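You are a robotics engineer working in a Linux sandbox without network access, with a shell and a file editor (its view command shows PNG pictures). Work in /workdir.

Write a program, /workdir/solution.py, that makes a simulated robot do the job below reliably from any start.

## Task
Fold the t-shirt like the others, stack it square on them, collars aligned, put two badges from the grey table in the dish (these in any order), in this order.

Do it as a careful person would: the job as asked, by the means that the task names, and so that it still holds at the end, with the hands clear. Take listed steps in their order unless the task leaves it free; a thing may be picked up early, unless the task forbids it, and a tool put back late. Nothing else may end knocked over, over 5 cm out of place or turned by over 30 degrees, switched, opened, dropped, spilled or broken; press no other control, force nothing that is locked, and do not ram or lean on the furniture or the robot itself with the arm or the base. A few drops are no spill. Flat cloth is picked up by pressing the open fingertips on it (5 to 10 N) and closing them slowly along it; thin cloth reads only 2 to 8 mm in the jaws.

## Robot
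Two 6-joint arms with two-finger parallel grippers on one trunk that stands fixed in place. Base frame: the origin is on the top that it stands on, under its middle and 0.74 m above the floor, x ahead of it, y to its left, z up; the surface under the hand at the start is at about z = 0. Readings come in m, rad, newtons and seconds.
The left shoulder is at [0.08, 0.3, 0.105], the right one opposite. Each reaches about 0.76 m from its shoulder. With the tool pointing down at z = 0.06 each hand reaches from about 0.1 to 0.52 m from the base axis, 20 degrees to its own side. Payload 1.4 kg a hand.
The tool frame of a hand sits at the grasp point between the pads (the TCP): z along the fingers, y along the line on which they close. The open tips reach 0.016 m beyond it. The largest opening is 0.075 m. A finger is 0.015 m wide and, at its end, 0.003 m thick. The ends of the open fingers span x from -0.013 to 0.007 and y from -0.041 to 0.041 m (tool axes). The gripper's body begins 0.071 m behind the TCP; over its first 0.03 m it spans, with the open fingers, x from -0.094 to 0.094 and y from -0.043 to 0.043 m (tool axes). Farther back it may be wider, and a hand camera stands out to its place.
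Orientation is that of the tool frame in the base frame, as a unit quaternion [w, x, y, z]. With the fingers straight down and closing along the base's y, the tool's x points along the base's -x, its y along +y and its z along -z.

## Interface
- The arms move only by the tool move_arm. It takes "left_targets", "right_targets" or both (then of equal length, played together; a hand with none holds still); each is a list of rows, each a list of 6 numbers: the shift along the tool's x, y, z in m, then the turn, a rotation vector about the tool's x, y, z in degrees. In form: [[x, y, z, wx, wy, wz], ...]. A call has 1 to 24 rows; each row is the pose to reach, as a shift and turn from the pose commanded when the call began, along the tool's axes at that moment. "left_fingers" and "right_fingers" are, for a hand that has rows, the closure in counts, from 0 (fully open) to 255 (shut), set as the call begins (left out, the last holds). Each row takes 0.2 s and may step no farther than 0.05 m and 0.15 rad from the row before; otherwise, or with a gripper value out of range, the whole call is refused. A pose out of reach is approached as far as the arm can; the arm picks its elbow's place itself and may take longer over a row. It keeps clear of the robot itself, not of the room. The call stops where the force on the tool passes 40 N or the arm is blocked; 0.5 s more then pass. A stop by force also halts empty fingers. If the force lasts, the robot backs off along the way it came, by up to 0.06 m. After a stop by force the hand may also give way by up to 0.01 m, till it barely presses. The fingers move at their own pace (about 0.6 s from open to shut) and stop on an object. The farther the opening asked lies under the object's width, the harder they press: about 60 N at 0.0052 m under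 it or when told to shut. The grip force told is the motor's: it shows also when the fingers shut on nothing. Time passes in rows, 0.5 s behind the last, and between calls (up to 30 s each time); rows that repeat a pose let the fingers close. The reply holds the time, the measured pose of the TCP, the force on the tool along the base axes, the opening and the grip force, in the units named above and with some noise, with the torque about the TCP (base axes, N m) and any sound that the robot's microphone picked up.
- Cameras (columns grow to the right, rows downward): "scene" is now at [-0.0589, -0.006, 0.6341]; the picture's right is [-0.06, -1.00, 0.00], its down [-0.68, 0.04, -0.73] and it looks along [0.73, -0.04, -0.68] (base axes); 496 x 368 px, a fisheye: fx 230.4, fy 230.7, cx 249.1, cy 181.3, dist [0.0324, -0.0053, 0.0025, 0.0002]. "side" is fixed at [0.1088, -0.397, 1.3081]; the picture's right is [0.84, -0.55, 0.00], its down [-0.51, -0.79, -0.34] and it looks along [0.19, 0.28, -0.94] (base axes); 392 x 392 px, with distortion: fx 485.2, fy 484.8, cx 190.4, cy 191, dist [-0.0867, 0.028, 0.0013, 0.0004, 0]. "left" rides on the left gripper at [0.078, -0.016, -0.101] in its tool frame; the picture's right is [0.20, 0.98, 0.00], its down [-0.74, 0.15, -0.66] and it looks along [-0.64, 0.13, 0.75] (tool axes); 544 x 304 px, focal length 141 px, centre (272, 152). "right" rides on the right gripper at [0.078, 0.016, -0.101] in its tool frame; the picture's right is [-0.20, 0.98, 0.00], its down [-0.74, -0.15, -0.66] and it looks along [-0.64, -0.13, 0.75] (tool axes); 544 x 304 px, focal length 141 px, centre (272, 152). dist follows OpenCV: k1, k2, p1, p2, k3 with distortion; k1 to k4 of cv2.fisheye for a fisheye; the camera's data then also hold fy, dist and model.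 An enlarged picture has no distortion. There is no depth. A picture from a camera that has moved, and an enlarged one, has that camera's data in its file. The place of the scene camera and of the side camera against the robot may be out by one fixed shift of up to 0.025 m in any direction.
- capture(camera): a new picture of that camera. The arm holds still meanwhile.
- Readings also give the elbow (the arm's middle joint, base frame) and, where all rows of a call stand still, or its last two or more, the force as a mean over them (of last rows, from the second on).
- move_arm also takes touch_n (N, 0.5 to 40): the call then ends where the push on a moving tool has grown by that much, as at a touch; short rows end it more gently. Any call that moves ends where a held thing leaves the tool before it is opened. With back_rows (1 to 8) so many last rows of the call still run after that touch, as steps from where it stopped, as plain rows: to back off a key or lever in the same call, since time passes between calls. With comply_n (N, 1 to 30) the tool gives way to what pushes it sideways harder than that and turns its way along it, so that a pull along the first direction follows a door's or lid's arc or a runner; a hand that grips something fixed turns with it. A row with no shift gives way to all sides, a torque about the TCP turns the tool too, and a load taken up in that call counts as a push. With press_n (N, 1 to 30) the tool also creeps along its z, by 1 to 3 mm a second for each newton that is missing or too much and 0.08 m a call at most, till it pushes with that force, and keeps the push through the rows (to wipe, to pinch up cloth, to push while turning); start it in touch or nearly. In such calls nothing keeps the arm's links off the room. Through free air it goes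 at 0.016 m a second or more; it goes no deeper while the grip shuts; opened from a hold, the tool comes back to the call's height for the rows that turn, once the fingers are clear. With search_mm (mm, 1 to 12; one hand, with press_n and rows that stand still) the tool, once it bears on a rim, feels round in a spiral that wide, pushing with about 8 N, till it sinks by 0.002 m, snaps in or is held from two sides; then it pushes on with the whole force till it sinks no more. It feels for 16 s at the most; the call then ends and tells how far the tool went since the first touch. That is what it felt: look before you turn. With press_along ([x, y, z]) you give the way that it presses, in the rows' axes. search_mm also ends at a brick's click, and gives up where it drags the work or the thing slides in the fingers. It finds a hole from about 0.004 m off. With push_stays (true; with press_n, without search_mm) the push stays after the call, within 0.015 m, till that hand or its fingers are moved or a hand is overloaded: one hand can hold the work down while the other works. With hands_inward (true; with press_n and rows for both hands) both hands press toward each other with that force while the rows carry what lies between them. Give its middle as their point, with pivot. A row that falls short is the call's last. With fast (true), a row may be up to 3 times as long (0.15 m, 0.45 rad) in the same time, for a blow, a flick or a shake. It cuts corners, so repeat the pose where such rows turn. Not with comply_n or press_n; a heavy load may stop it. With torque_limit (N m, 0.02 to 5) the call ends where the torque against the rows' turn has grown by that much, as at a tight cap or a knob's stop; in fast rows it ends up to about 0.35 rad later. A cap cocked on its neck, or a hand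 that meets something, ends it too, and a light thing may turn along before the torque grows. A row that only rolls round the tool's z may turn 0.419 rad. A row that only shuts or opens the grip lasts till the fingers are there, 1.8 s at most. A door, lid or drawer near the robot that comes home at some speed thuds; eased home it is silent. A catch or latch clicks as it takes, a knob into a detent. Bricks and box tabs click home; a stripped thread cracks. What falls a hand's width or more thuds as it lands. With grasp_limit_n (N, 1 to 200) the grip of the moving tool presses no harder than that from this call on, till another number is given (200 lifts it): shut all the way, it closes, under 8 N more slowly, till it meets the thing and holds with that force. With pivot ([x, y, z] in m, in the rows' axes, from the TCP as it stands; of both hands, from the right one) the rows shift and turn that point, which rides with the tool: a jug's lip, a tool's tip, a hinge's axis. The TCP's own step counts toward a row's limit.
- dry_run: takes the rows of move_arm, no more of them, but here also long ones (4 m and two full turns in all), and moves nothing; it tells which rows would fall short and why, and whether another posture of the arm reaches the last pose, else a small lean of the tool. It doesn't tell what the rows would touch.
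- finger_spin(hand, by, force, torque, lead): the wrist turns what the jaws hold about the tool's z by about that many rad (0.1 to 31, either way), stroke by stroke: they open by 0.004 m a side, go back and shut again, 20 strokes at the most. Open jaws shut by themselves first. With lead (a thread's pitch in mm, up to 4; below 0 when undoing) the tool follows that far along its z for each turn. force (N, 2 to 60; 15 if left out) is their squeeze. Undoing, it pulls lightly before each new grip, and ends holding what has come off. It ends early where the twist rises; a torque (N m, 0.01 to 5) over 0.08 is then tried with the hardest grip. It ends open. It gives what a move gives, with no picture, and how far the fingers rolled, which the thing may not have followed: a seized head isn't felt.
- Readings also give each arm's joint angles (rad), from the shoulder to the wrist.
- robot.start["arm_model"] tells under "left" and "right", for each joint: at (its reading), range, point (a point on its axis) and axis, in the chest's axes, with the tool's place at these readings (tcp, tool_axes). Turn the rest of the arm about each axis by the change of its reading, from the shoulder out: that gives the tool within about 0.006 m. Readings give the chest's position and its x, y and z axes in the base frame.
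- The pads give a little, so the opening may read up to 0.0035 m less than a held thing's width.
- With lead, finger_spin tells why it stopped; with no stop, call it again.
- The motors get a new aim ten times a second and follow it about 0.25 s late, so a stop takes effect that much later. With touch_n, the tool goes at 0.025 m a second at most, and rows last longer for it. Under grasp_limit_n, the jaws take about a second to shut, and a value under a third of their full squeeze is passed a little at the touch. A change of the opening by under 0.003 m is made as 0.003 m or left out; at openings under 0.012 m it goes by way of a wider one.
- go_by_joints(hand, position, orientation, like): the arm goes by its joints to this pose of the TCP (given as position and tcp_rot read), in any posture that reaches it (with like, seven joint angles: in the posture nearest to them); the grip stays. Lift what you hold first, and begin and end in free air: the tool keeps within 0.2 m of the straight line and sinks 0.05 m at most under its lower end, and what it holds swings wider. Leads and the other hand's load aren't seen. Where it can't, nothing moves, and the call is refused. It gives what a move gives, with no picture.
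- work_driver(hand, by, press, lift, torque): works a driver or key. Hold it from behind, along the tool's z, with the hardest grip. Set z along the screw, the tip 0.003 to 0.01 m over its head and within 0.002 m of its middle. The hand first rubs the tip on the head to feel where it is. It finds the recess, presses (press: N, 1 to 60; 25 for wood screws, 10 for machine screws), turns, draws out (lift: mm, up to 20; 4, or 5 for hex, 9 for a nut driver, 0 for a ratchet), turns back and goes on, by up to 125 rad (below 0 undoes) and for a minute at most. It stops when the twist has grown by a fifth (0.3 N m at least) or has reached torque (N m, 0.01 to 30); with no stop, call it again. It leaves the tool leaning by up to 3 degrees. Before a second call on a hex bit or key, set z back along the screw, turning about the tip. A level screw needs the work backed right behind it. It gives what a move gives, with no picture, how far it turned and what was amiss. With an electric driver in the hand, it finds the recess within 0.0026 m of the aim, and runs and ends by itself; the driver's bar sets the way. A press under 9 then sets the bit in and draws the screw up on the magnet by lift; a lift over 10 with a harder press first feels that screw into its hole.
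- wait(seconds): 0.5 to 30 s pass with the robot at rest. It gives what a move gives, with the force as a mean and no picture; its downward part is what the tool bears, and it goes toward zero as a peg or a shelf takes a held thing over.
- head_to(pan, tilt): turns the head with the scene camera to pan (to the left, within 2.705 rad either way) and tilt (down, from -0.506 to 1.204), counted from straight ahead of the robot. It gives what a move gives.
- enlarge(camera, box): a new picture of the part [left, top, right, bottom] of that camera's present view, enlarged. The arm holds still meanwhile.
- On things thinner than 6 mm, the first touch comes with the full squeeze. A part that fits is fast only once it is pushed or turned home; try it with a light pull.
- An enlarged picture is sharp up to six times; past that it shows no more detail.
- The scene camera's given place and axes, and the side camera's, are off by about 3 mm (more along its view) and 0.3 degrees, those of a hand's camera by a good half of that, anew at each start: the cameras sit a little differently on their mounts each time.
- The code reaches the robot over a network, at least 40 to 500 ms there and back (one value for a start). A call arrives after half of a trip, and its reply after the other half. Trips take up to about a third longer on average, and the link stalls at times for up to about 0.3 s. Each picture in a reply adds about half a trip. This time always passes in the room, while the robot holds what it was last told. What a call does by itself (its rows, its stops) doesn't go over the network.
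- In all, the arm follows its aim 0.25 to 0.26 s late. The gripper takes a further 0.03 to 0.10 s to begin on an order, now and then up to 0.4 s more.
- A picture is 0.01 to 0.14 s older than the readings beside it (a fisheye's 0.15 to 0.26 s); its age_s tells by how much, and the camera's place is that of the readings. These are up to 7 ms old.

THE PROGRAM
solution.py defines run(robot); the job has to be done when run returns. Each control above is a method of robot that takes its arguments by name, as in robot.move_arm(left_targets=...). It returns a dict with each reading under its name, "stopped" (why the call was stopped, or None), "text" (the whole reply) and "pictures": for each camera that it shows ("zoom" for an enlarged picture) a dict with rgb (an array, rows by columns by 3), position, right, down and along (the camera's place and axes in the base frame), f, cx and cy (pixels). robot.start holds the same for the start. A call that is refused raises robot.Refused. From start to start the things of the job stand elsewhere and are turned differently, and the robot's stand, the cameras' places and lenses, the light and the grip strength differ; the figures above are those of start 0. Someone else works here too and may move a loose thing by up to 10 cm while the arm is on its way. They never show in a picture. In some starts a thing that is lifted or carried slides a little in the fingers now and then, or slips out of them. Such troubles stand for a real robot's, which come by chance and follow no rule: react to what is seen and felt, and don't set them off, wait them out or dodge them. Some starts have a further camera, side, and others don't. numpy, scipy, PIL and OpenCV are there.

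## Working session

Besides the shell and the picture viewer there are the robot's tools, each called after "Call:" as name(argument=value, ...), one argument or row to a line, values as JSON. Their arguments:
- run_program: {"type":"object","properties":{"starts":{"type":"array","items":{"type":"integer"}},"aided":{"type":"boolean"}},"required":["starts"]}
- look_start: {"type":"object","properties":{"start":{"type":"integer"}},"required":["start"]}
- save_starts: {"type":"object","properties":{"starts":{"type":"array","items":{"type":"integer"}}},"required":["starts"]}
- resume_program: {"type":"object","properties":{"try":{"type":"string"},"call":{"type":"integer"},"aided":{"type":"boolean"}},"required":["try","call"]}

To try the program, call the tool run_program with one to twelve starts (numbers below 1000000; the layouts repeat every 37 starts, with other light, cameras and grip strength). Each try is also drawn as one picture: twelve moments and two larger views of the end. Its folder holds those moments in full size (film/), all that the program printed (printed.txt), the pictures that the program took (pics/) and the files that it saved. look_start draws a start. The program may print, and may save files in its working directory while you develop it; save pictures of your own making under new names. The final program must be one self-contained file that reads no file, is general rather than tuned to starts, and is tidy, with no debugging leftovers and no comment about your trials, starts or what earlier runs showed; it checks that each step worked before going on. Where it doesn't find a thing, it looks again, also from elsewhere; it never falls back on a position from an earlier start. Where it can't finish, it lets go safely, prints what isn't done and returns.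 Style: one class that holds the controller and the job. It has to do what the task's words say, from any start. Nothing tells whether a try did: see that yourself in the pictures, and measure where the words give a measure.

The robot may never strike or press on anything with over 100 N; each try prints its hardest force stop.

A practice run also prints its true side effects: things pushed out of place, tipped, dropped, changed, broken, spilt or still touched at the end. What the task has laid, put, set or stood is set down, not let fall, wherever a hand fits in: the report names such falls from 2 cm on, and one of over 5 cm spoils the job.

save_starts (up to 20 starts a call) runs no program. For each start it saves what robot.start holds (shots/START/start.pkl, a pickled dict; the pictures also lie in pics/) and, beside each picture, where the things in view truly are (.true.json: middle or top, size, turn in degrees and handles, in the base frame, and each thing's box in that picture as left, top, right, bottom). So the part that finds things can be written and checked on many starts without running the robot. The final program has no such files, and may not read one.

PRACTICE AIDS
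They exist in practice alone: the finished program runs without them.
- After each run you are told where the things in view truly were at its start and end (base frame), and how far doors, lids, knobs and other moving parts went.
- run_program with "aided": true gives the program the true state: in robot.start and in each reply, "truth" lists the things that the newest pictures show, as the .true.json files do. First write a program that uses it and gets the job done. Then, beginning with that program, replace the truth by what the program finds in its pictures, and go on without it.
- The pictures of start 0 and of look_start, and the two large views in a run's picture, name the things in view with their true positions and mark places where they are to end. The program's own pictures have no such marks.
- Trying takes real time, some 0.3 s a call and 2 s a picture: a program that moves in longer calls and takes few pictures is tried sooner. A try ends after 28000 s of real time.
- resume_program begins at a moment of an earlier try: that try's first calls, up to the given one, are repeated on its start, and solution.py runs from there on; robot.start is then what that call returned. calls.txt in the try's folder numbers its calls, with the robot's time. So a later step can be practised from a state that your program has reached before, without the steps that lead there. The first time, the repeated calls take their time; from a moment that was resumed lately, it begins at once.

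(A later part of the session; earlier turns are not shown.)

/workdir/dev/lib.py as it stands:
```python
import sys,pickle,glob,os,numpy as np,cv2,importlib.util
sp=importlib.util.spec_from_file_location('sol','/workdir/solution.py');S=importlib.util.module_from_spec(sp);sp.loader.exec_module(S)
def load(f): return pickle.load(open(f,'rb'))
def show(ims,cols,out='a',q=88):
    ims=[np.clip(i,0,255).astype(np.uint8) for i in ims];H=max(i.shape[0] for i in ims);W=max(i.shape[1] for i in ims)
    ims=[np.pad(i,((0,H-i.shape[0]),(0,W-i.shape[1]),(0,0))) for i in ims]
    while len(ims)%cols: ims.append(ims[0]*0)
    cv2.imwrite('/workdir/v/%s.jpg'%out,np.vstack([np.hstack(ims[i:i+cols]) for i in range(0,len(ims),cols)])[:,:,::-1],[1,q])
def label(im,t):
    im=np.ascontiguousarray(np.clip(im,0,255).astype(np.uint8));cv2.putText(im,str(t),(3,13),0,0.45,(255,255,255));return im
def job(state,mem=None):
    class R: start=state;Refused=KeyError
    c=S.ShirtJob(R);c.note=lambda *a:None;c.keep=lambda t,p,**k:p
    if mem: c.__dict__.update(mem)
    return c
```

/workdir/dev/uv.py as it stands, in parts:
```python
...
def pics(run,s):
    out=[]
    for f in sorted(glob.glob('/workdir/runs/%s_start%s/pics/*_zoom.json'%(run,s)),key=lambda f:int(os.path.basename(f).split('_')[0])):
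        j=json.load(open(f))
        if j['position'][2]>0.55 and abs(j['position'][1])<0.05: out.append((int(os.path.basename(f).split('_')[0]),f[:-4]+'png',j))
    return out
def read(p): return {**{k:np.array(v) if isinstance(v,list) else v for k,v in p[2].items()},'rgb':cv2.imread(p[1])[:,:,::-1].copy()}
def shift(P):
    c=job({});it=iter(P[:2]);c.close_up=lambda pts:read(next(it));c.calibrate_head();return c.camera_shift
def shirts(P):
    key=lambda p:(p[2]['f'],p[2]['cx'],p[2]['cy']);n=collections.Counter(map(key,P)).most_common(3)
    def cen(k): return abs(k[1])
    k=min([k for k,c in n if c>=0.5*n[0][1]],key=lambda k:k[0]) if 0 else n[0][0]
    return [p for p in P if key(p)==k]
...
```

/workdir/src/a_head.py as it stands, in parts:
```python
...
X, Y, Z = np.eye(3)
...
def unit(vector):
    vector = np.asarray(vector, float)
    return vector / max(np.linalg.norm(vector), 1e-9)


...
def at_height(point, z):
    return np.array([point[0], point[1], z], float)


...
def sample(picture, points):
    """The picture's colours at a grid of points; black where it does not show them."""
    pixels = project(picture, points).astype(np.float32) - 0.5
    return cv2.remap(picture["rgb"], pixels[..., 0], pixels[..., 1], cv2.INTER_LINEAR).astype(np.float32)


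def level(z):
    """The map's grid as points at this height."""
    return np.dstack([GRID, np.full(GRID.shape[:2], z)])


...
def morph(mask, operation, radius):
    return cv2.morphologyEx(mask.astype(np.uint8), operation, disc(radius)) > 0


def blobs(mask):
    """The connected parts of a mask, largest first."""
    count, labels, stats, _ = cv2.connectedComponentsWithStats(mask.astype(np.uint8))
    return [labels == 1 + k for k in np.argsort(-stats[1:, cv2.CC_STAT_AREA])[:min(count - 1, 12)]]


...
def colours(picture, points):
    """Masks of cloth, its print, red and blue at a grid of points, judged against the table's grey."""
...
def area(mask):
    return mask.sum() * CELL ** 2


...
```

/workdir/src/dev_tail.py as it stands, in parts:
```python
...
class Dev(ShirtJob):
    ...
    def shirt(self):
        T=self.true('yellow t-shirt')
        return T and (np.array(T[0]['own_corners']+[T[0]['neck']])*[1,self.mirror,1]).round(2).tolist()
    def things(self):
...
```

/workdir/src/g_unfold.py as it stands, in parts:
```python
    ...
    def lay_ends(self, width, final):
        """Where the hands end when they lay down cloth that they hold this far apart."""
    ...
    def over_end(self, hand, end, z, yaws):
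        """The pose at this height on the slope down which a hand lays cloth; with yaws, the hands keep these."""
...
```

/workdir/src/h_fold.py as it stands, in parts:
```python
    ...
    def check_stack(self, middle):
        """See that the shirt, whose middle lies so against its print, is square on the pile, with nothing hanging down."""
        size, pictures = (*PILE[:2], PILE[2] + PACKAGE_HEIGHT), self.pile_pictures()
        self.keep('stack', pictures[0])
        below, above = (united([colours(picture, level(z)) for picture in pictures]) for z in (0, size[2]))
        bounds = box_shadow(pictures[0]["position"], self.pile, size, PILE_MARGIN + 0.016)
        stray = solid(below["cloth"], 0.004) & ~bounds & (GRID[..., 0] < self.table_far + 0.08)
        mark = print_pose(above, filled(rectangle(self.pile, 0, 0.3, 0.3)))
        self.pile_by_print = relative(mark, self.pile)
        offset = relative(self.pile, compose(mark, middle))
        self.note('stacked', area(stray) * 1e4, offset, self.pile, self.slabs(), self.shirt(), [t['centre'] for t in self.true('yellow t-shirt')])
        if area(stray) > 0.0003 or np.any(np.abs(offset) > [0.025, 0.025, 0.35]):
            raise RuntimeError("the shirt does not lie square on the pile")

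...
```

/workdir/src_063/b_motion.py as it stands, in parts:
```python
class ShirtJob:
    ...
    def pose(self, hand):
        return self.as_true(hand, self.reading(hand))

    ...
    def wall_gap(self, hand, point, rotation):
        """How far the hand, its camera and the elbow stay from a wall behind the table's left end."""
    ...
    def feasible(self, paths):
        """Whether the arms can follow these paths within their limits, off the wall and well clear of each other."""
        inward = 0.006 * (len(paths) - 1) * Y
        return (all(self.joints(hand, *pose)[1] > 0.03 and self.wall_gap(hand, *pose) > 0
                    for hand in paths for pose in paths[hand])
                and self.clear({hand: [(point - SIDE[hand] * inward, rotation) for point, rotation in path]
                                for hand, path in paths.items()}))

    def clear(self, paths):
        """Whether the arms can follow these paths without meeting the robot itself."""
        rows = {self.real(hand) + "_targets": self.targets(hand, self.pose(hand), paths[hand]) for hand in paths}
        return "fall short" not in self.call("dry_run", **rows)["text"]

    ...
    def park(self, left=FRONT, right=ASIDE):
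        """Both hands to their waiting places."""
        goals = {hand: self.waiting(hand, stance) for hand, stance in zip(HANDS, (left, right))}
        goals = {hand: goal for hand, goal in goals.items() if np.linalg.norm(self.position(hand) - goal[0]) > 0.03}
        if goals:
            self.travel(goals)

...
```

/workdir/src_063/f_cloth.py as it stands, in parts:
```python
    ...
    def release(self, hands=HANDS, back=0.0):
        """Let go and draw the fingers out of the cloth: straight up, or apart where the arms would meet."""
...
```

View /workdir/v/a.jpg

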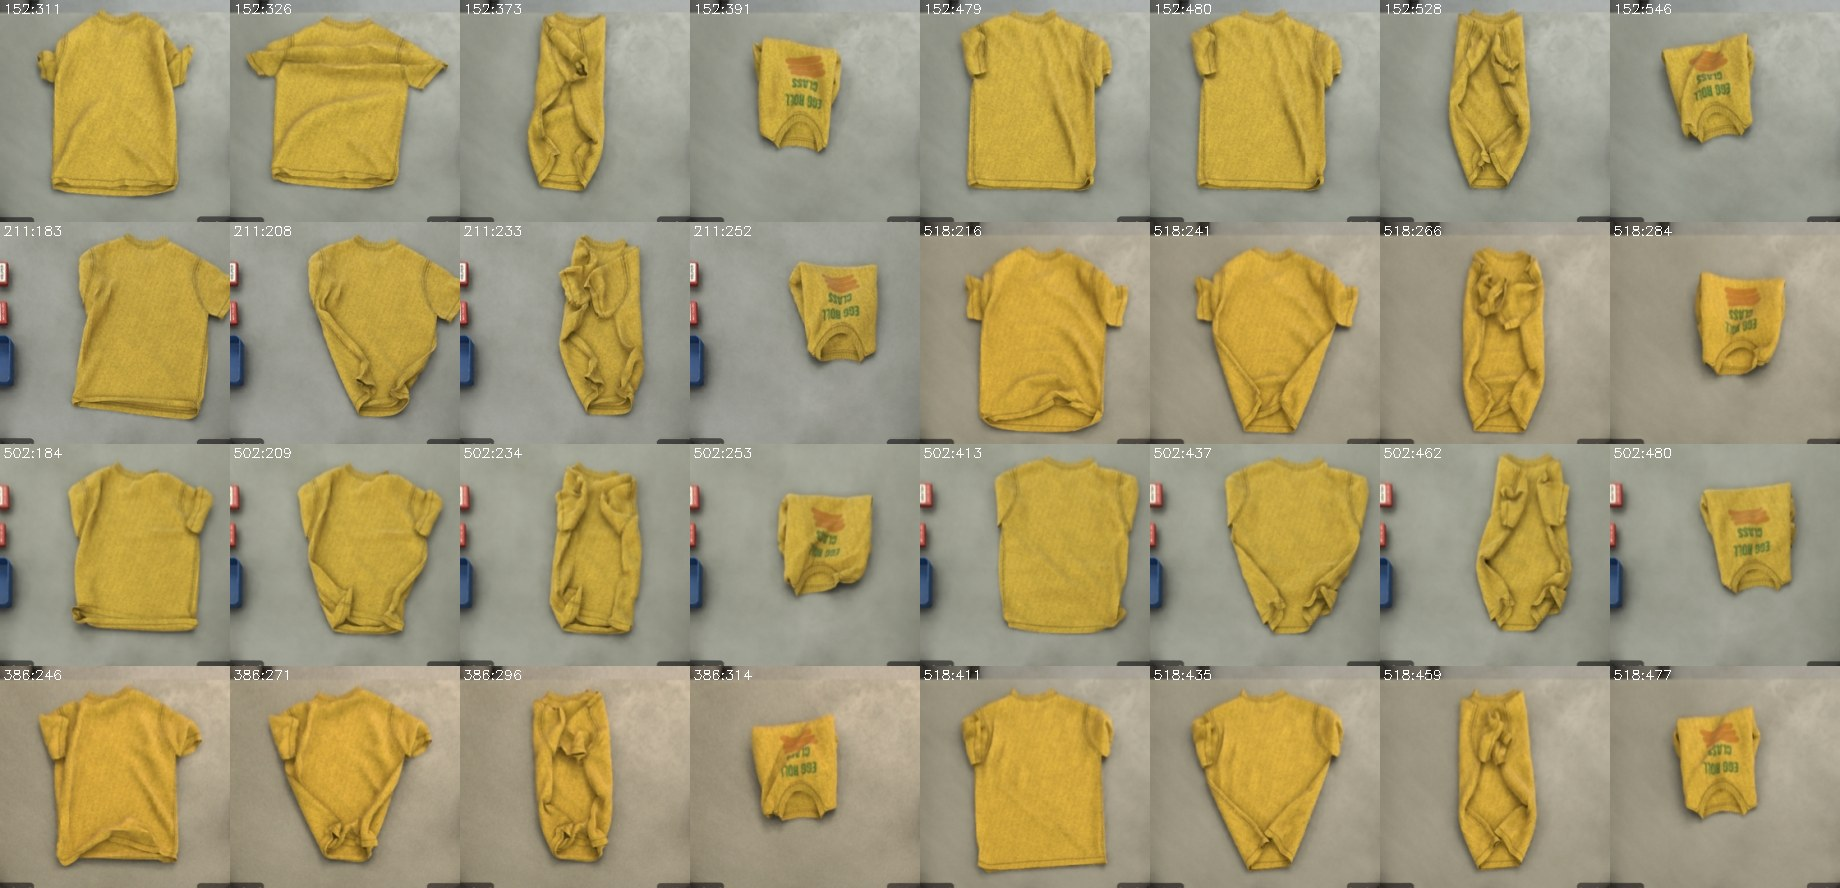

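```bash
cd /workdir/dev; cat > sk.py <<'E'
# sk.py run starts: the pile as seen right after stacking and at the last look
from uv import *
run=sys.argv[1];ims=[]
for s in sys.argv[2:]:
    P=pics(run,s);last=shirts(P)[-1][0];A=[p for p in P if p[0]>last]
    sh=shift(P);Y=[]
    for p in A:
        pic=read(p);r,g,b=np.moveaxis(pic['rgb'].astype(float),-1,0);h,w=r.shape
        y=(b<0.55*g)&(g>50)
        if y[h//3:-h//3,w//3:-w//3].mean()>0.25: Y.append((p,pic,y))
    for p,pic,y in (Y[0],Y[-1]) if len(Y)<2 or Y[-2][2].sum()<Y[-1][2].sum() else (Y[0],Y[-2]):
        y=S.blobs(S.morph(y,cv2.MORPH_CLOSE,0.02))[0];ys,xs=np.nonzero(y);c=(xs.min()+xs.max())//2,(ys.min()+ys.max())//2;R=int(max(np.ptp(xs),np.ptp(ys))*0.56)
        im=cv2.getRectSubPix(pic['rgb'],(2*R,2*R),(float(c[0]),float(c[1])))
        ims.append(label(cv2.resize(im*(150/max(np.median(im),40)),(300,300),interpolation=cv2.INTER_AREA),'%s:%d'%(s,p[0])))
show(ims,6,'a')
E
python3 sk.py 064 152 211 254 268 307 346 386 419 464 502 518
```

```text
(no output)
```

View /workdir/v/a.jpg

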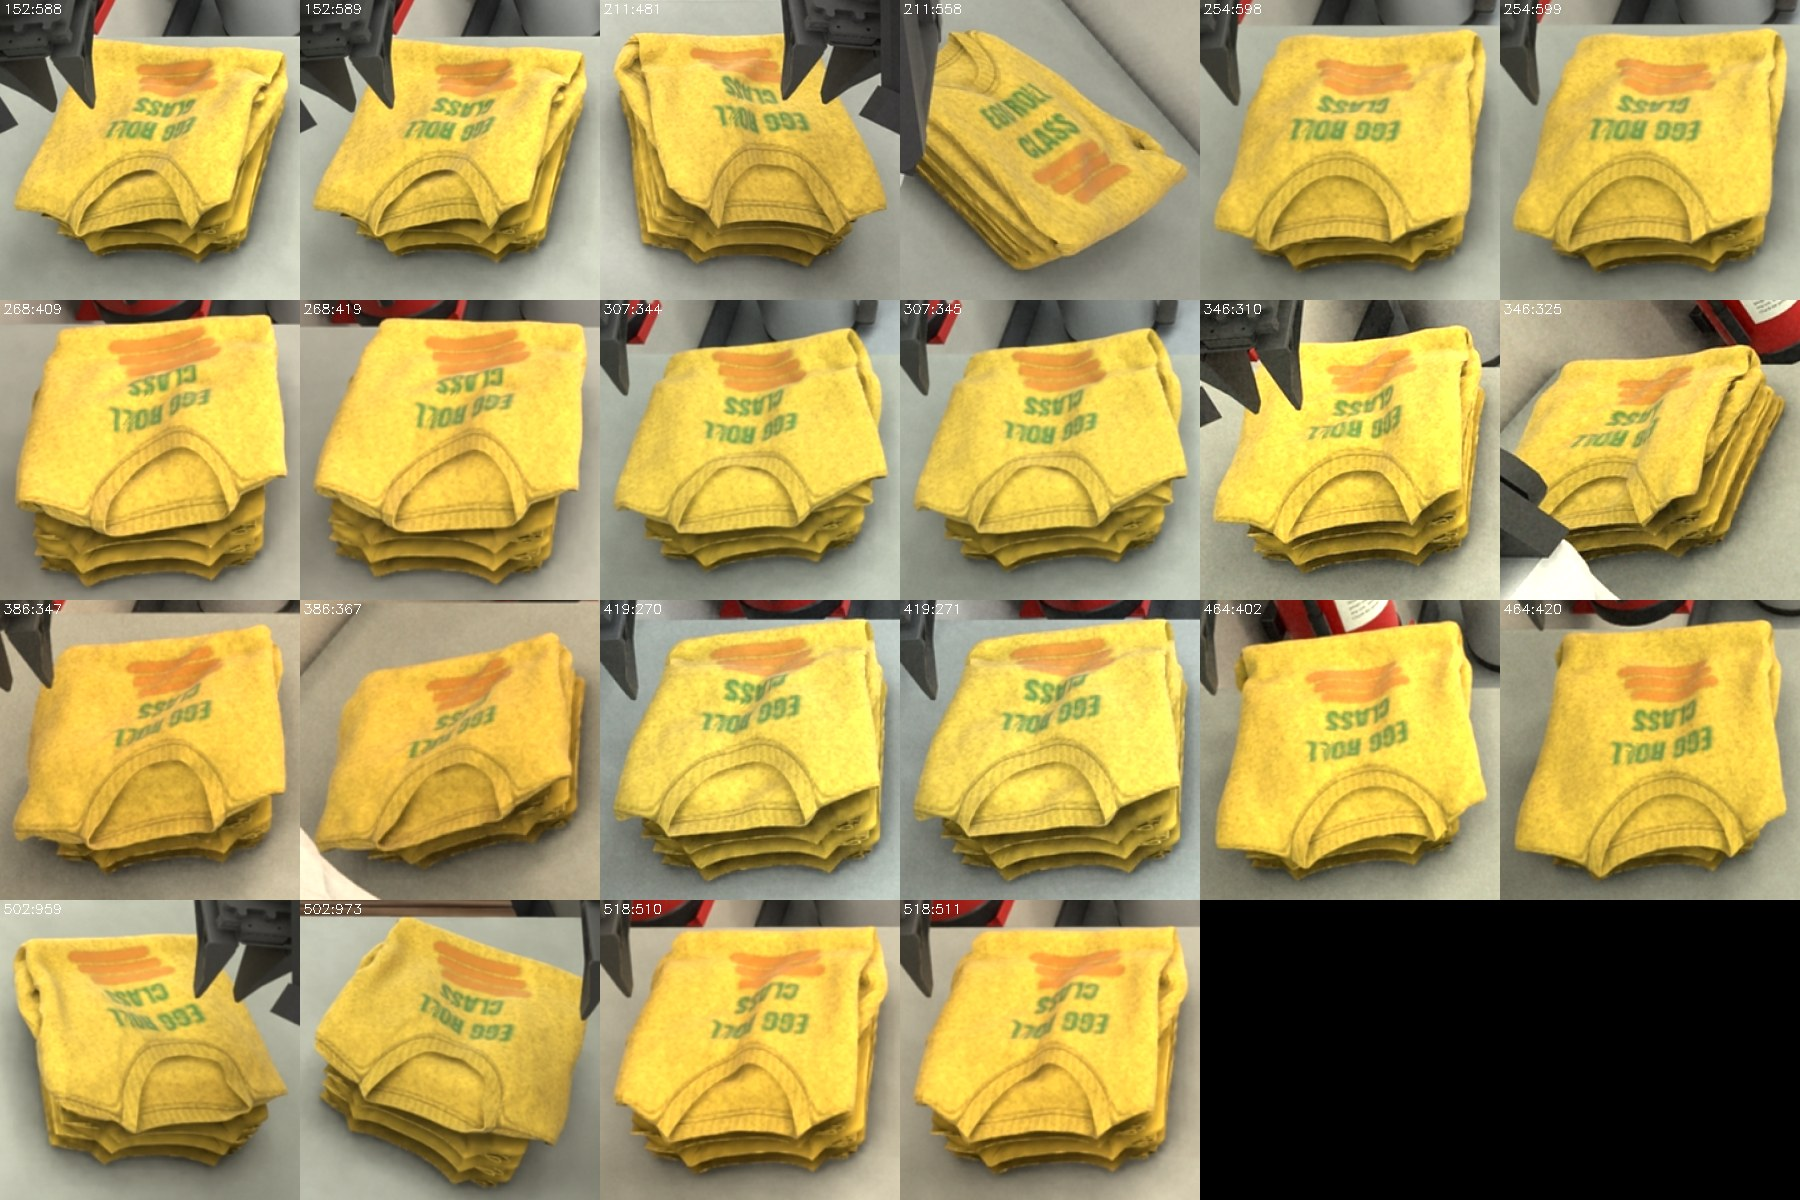

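View /workdir/runs/064_start386/film.png

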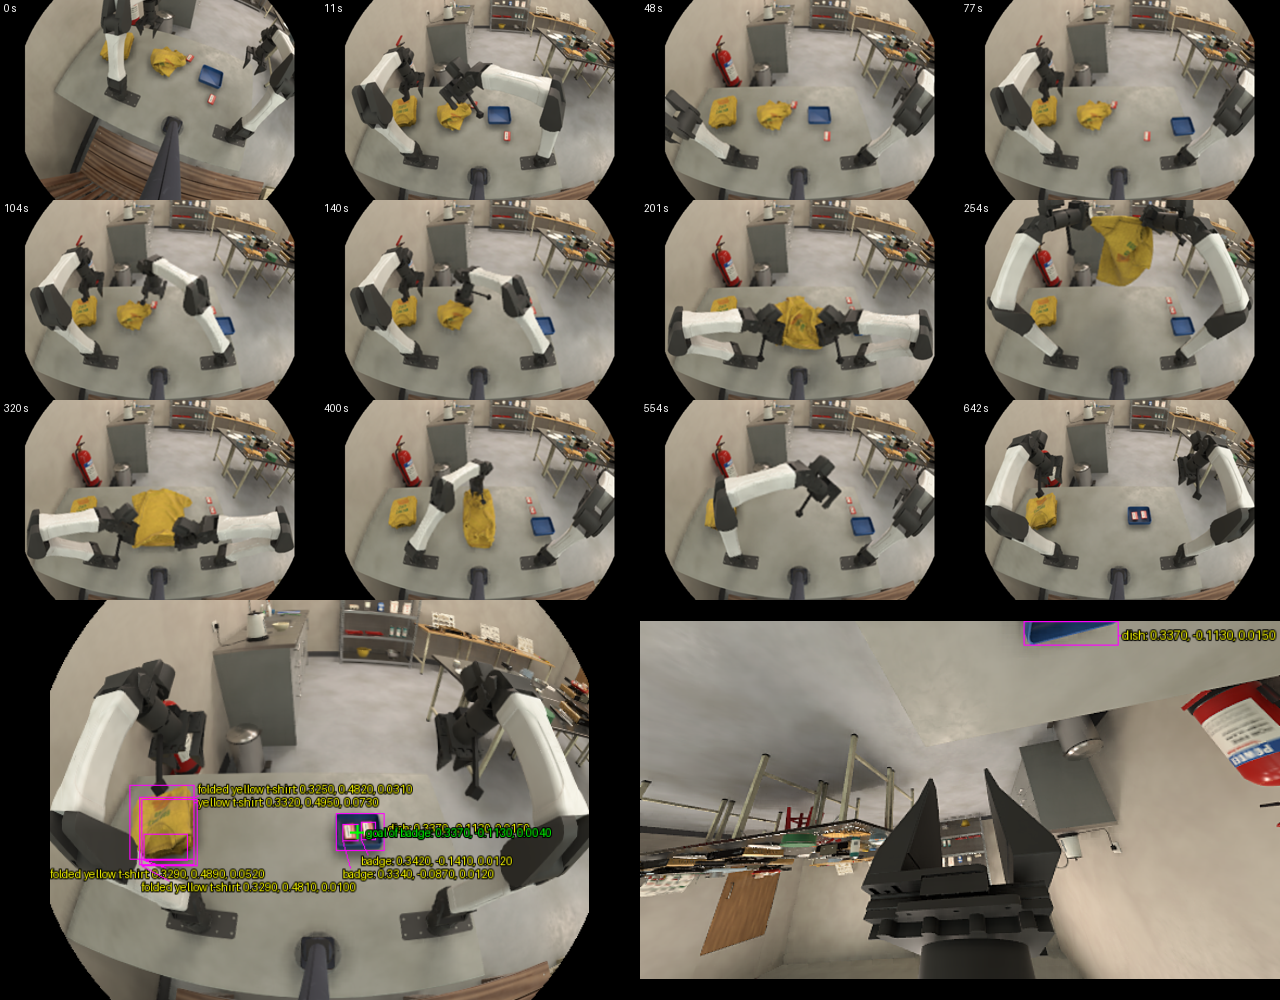

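```bash
cd /workdir/dev; cat > hg.py <<'E'
# the hanging package, redrawn on the vertical plane through the hands
from lib import *
key=lambda f:int(os.path.basename(f)[1:].split('_')[0])
ims=[];which=int(sys.argv[1])
for d in sorted(glob.glob('/workdir/runs/06[123]_start*/')):
    fs=sorted(glob.glob(d+'k*.pkl'),key=key);st=[i for i,f in enumerate(fs) if 'stack' in os.path.basename(f)]
    if not st: continue
    H=[f for f in fs[:st[0]] if 'hang' in f][-2:]
    pic,state,mem,_=load(H[which]);c=job(state,mem)
    l,r=(p+0.012*R[:,2] for p,R in map(c.pose,S.HANDS));u=S.unit(S.at_height(l-r,0));mid=(l+r)/2
    pts=mid+np.arange(0.18,-0.18,-0.002)[:,None]*u-np.arange(-0.03,0.33,0.002)[:,None,None]*S.Z
    im=S.sample(pic,pts);T=[t for t in state['truth'] if t['name']=='yellow t-shirt']
    im=label(im*(150/max(np.median(im),40)),d.split('/')[-2].replace('_start',':'))
    if T:
        for p in np.array(T[0]['own_corners'][2:])*[1,mem['mirror'],1]: cv2.circle(im,(int((0.18-(p-mid)@u)/0.002),int((mid[2]-p[2]+0.03)/0.002)),2,(255,0,0),-1)
    ims.append(im)
show(ims,10,'a')
E
python3 hg.py 0
```

```text
(no output)
```

View /workdir/v/a.jpg

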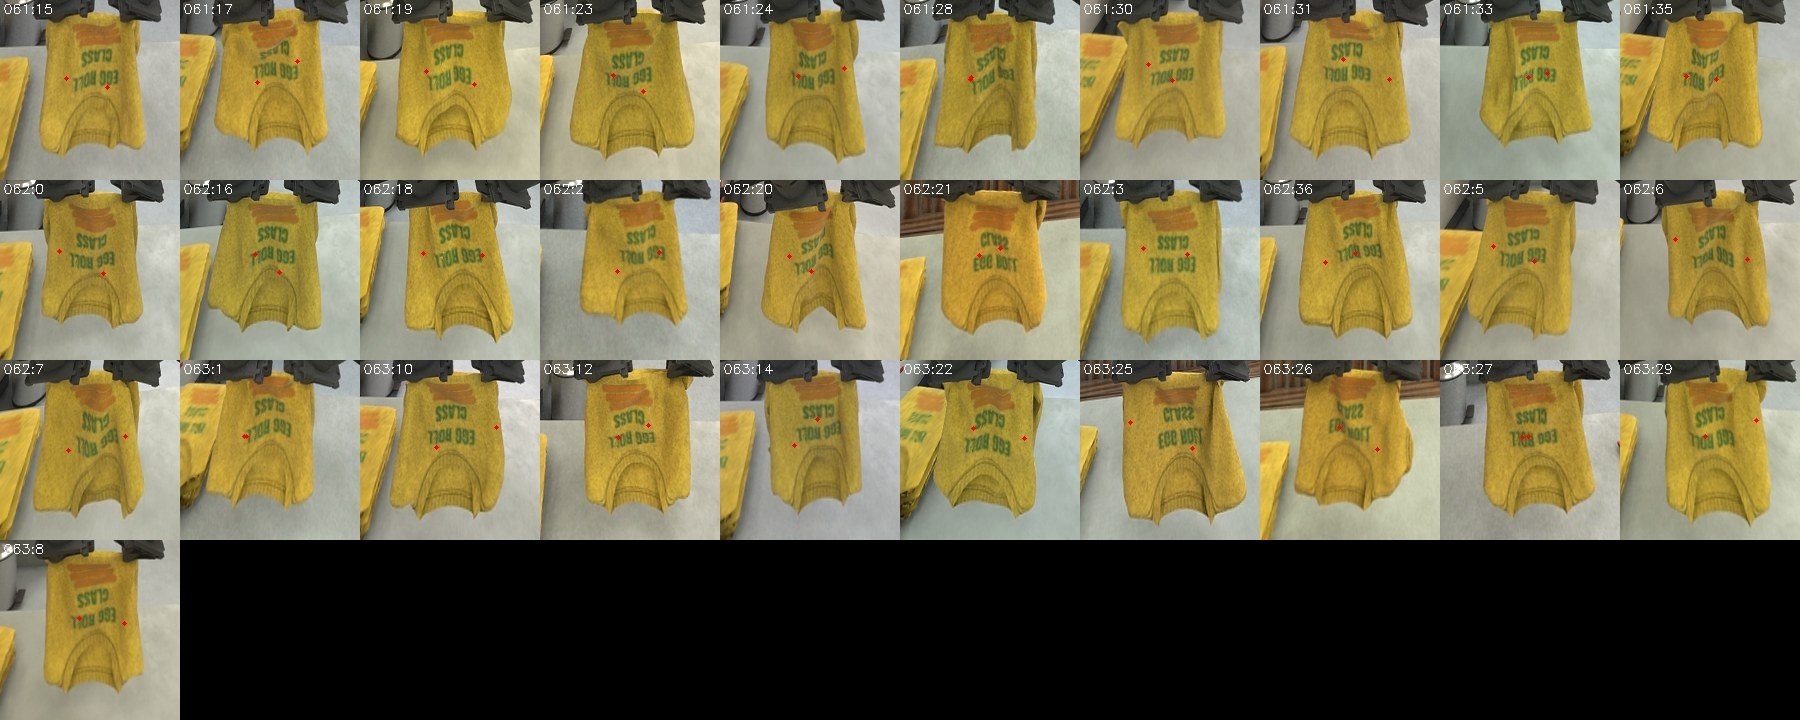

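```bash
cd /workdir/dev; cat > p11.py <<'E'
from uv import *
ims=[]
for s in (386,):
    P=pics('064',s);sh=shift(P);last=shirts(P)[-1][0]
    for p in [p for p in P if p[0]>last][:12]:
        pic=read(p);pic['position']=pic['position']+sh
        m=S.colours(pic,S.level(0.08));im=S.sample(pic,S.level(0.08))
        st,le=(S.morph(S.morph(m[n],cv2.MORPH_CLOSE,0.006),cv2.MORPH_OPEN,0.004) for n in('stripes','letters'))
        print(p[0],[round(S.area(x)*1e4,1) for x in(m['stripes'],st,m['letters'],le)])
        im2=im.copy();im2[m['stripes']]=(255,0,0);im2[m['letters']]=(0,0,255)
        ims+=[label(i[90:280,90:380],p[0]) for i in(im,im2)]
show(ims,6,'a')
E
python3 p11.py; cd ..; grep -hE "\] turn (left|right) \[0\.(1|2[0-4]|09)" runs/06*_start*/log.txt | cut -c1-100;  for f in runs/06[123]_start*/log.txt; do grep -B1 -m1 "\] strip" $f | head -1 | sed 's/.*profile //; s/\]\] \[\[.*//' | tr -d '[] ' | awk -F, '{printf "%d/%d %d/%d | ", -$3*1000,$4*1000,-$5*1000,$6*1000}'; grep -m1 "\] package" $f | awk '{for(i=1;i<NF;i++) if($i=="fill") print $(i-2),$(i-1),$(i+1),$(i+3)}'; done | paste - - 
```

```text
347 [np.float64(28.0), np.float64(29.8), np.float64(14.9), np.float64(21.6)]
348 [np.float64(28.0), np.float64(29.9), np.float64(14.9), np.float64(21.5)]
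357 [np.float64(25.2), np.float64(26.6), np.float64(8.8), np.float64(8.5)]
359 [np.float64(0.0), np.float64(0.0), np.float64(0.0), np.float64(0.0)]
367 [np.float64(24.6), np.float64(26.3), np.float64(9.3), np.float64(10.0)]
369 [np.float64(0.0), np.float64(0.0), np.float64(0.0), np.float64(0.0)]
378 [np.float64(24.7), np.float64(26.4), np.float64(12.4), np.float64(17.1)]
380 [np.float64(0.0), np.float64(0.0), np.float64(0.0), np.float64(0.0)]
382 [np.float64(0.0), np.float64(0.0), np.float64(0.0), np.float64(0.0)]
383 [np.float64(0.0), np.float64(0.0), np.float64(0.0), np.float64(0.0)]
385 [np.float64(0.0), np.float64(0.0), np.float64(0.0), np.float64(0.0)]
386 [np.float64(0.0), np.float64(0.0), np.float64(0.0), np.float64(0.0)]
80/92 85/86 | 0.231 0.18 0.98 0.007	96/84 92/89 | 0.222 0.194 0.967 0.008
97/80 99/85 | 0.224 0.199 0.958 0.007	88/73 94/78 | 0.218 0.182 0.98 0.006
75/83 84/84 | 0.222 0.175 0.965 0.007	72/74 80/76 | 0.222 0.173 0.981 0.006
75/97 81/98 | 0.222 0.193 0.974 0.014	88/75 90/81 | 0.216 0.185 0.985 0.005
81/75 83/84 | 0.222 0.187 0.986 0.002	83/83 88/85 | 0.22 0.19 0.953 0.007
82/94 86/88 | 0.23 0.182 0.959 0.008	79/79 82/82 | 0.23 0.188 0.973 0.004
85/79 86/84 | 0.212 0.18 0.968 0.01	79/72 81/81 | 0.228 0.182 0.988 0.006
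81/72 84/72 | 0.225 0.169 0.957 0.007	78/88 83/94 | 0.236 0.193 0.946 0.011
72/88 74/88 | 0.231 0.184 0.948 0.014	92/99 90/113 | 0.233 0.22 0.884 0.035
82/84 82/88 | 0.222 0.189 0.968 0.002	85/81 87/82 | 0.23 0.184 0.972 0.007
95/95 94/96 | 0.22 0.196 0.952 0.006	77/89 88/84 | 0.226 0.185 0.978 0.007
83/80 90/76 | 0.214 0.178 0.978 0.003	81/89 91/87 | 0.224 0.184 0.969 0.007
93/79 93/81 | 0.224 0.198 0.927 0.014	82/86 82/88 | 0.209 0.182 0.934 0.007
80/99 81/94 | 0.221 0.189 0.944 0.016	91/90 90/90 | 0.225 0.199 0.968 0.004
81/85 88/87 | 0.221 0.189 0.936 0.007	92/80 95/79 | 0.229 0.187 0.961 0.012
92/83 90/90 | 0.228 0.192 0.96 0.011	102/82 108/84 | 0.225 0.209 0.929 0.007
86/82 88/85 | 0.227 0.186 0.961 0.004	
```

View /workdir/v/a.jpg

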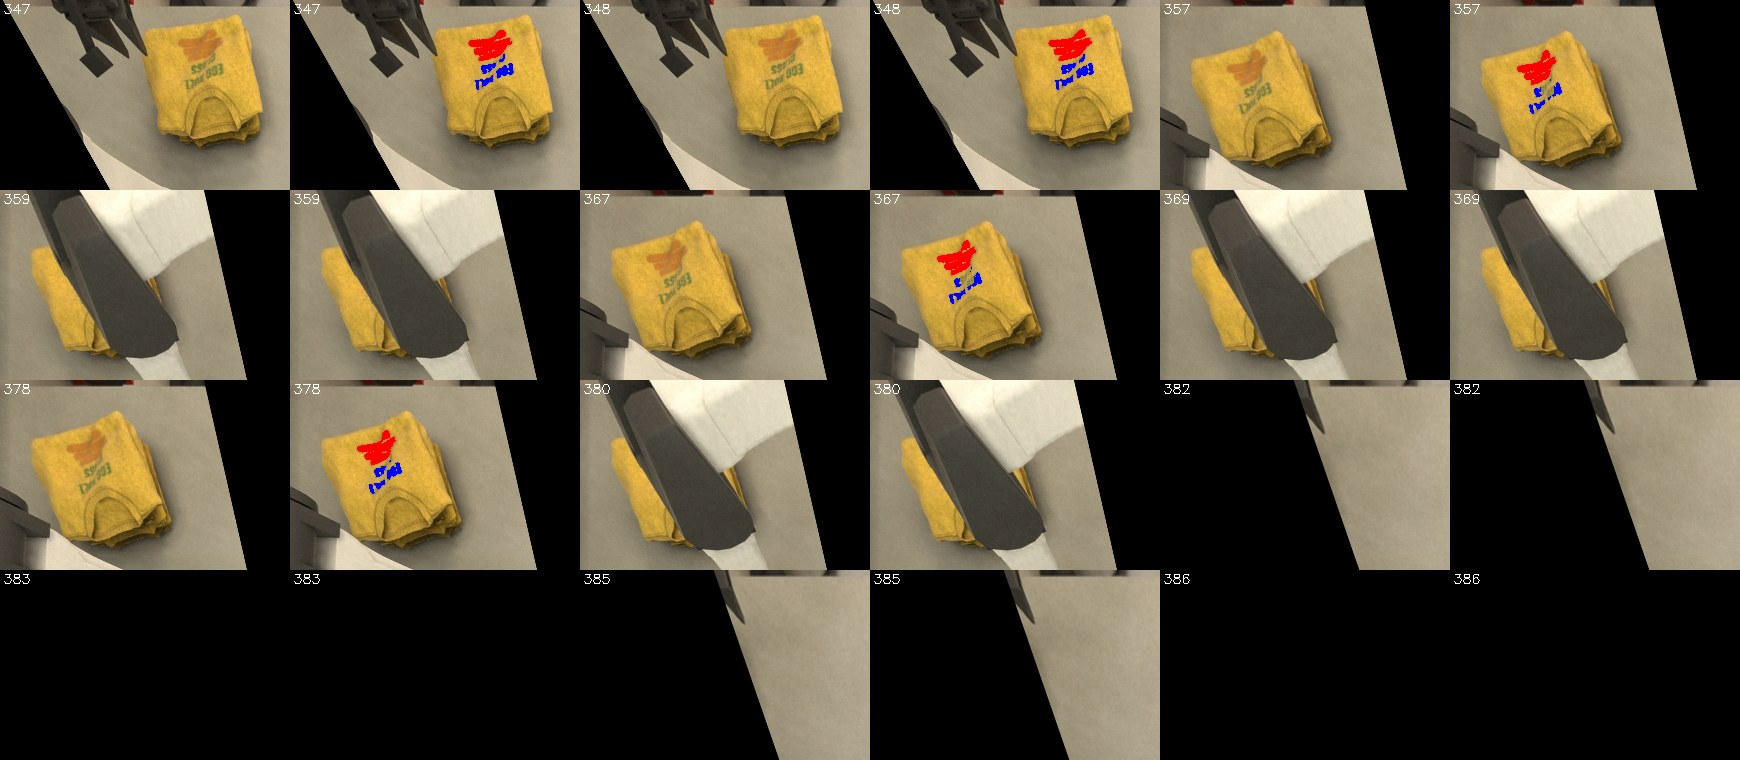

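```bash
cd /workdir; grep -E -A5 "\] turn (left|right) \[0\.(1|2[0-4]|09)" runs/05[0-9]_start*/log.txt | grep -E "turn|profile" | cut -c1-190 | sed 's/runs\///; s/\/log.txt//' | tail -12; cd dev; cat > w5.py <<'E'
from lib import *
pic,state,mem,_=load(sorted(glob.glob('../runs/063_start34/k*hang.pkl'))[-1]);c=job(state,mem)
c.pile=np.array([0.266,0.235,0.02]);c.middle=-0.05
cur={}
c.pose=lambda h:cur[h]
c.clear=lambda p:True
c.stay=lambda *a,**k:None;c.gap=lambda h:0.003
log=[]
def move(paths,speed=0.2,opening=None,**k):
    rows=c.rows(paths,speed)
    for h in paths:
        g=min(c.wall_gap(h,*p) for p in rows[h])
        if g<min(c.wall_gap(h,*c.pose(h)),0)-0.005: log.append('X%.3f'%g);raise RuntimeError('wall')
        if h=='left': log.append('%.3f'%g)
    for h in paths: cur[h]=rows[h][-1]
c.move=move
for tl in(0.42,0.436,0.484):
  for far in(0.5,0.548,0.6):
    c.table_left,c.table_far=tl,far;out=[]
    for width,yaws in((0.2,None),(0.3,None),(0.36,None),(0.44,None),(0.285,{'left':-1.5,'right':1.5}),(0.285,{'left':-0.5,'right':0.5})):
        ends=c.lay_ends(width,yaws)
        for _ in range(8):
            path=[{h:c.over_end(h,ends[h],z,yaws) for h in S.HANDS} for z in(0.47,0.38,0.11,0.05,0.032)]
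            if c.feasible({h:[p[h] for p in path] for h in S.HANDS}): break
            ends={h:e+0.012*S.X for h,e in ends.items()}
        cur.update(path[-1]);log.clear();log.append('%.3f'%c.wall_gap('left',*cur['left']))
        try: c.release();c.park()
        except RuntimeError: log.append('STUCK')
        out.append(' '.join(log))
    print(tl,far,' | '.join(out))
E
python3 w5.py
```

```text
052_start13:[  288| 1357|206] turn left [0.153, 0.116] 0.153 0.05 0.0 0.0 0.4
052_start8:[  339| 1586|257] turn left [0.205, 0.115] 0.205 0.057 0.0 0.0 0.4
0.42 0.5 0.001 X-0.011 X-0.011 STUCK | 0.002 X-0.009 X-0.009 STUCK | 0.002 X-0.009 X-0.009 STUCK | 0.002 X-0.009 X-0.009 STUCK | 0.004 X-0.009 X-0.009 STUCK | 0.003 X-0.008 X-0.008 STUCK
0.42 0.548 0.002 X-0.010 X-0.010 STUCK | 0.003 X-0.009 X-0.009 STUCK | 0.003 X-0.009 X-0.009 STUCK | 0.003 X-0.009 X-0.009 STUCK | 0.003 X-0.010 X-0.010 STUCK | 0.003 X-0.009 X-0.009 STUCK
0.42 0.6 0.009 -0.003 -0.003 | 0.004 X-0.007 X-0.007 STUCK | 0.004 X-0.007 X-0.007 STUCK | 0.004 X-0.007 X-0.007 STUCK | 0.022 0.008 0.008 | 0.025 0.012 0.010
0.436 0.5 0.007 -0.005 -0.003 | 0.002 X-0.009 X-0.009 STUCK | 0.002 X-0.009 X-0.009 STUCK | 0.002 X-0.009 X-0.009 STUCK | 0.011 -0.001 -0.000 | 0.007 -0.004 -0.003
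0.436 0.548 0.012 0.000 0.001 | 0.007 -0.004 -0.003 | 0.007 -0.004 -0.003 | 0.007 -0.004 -0.003 | 0.019 0.006 0.007 | 0.019 0.007 0.008
0.436 0.6 0.025 0.013 0.013 | 0.020 0.009 0.010 | 0.020 0.009 0.010 | 0.020 0.009 0.010 | 0.038 0.024 0.024 | 0.041 0.028 0.026
0.484 0.5 0.055 0.043 0.045 | 0.050 0.039 0.040 | 0.050 0.039 0.040 | 0.050 0.039 0.040 | 0.059 0.047 0.048 | 0.055 0.044 0.045
0.484 0.548 0.060 0.048 0.049 | 0.055 0.044 0.045 | 0.055 0.044 0.045 | 0.055 0.044 0.045 | 0.067 0.054 0.055 | 0.067 0.055 0.056
0.484 0.6 0.073 0.061 0.061 | 0.068 0.057 0.058 | 0.068 0.057 0.058 | 0.068 0.057 0.058 | 0.086 0.072 0.072 | 0.089 0.076 0.074
```

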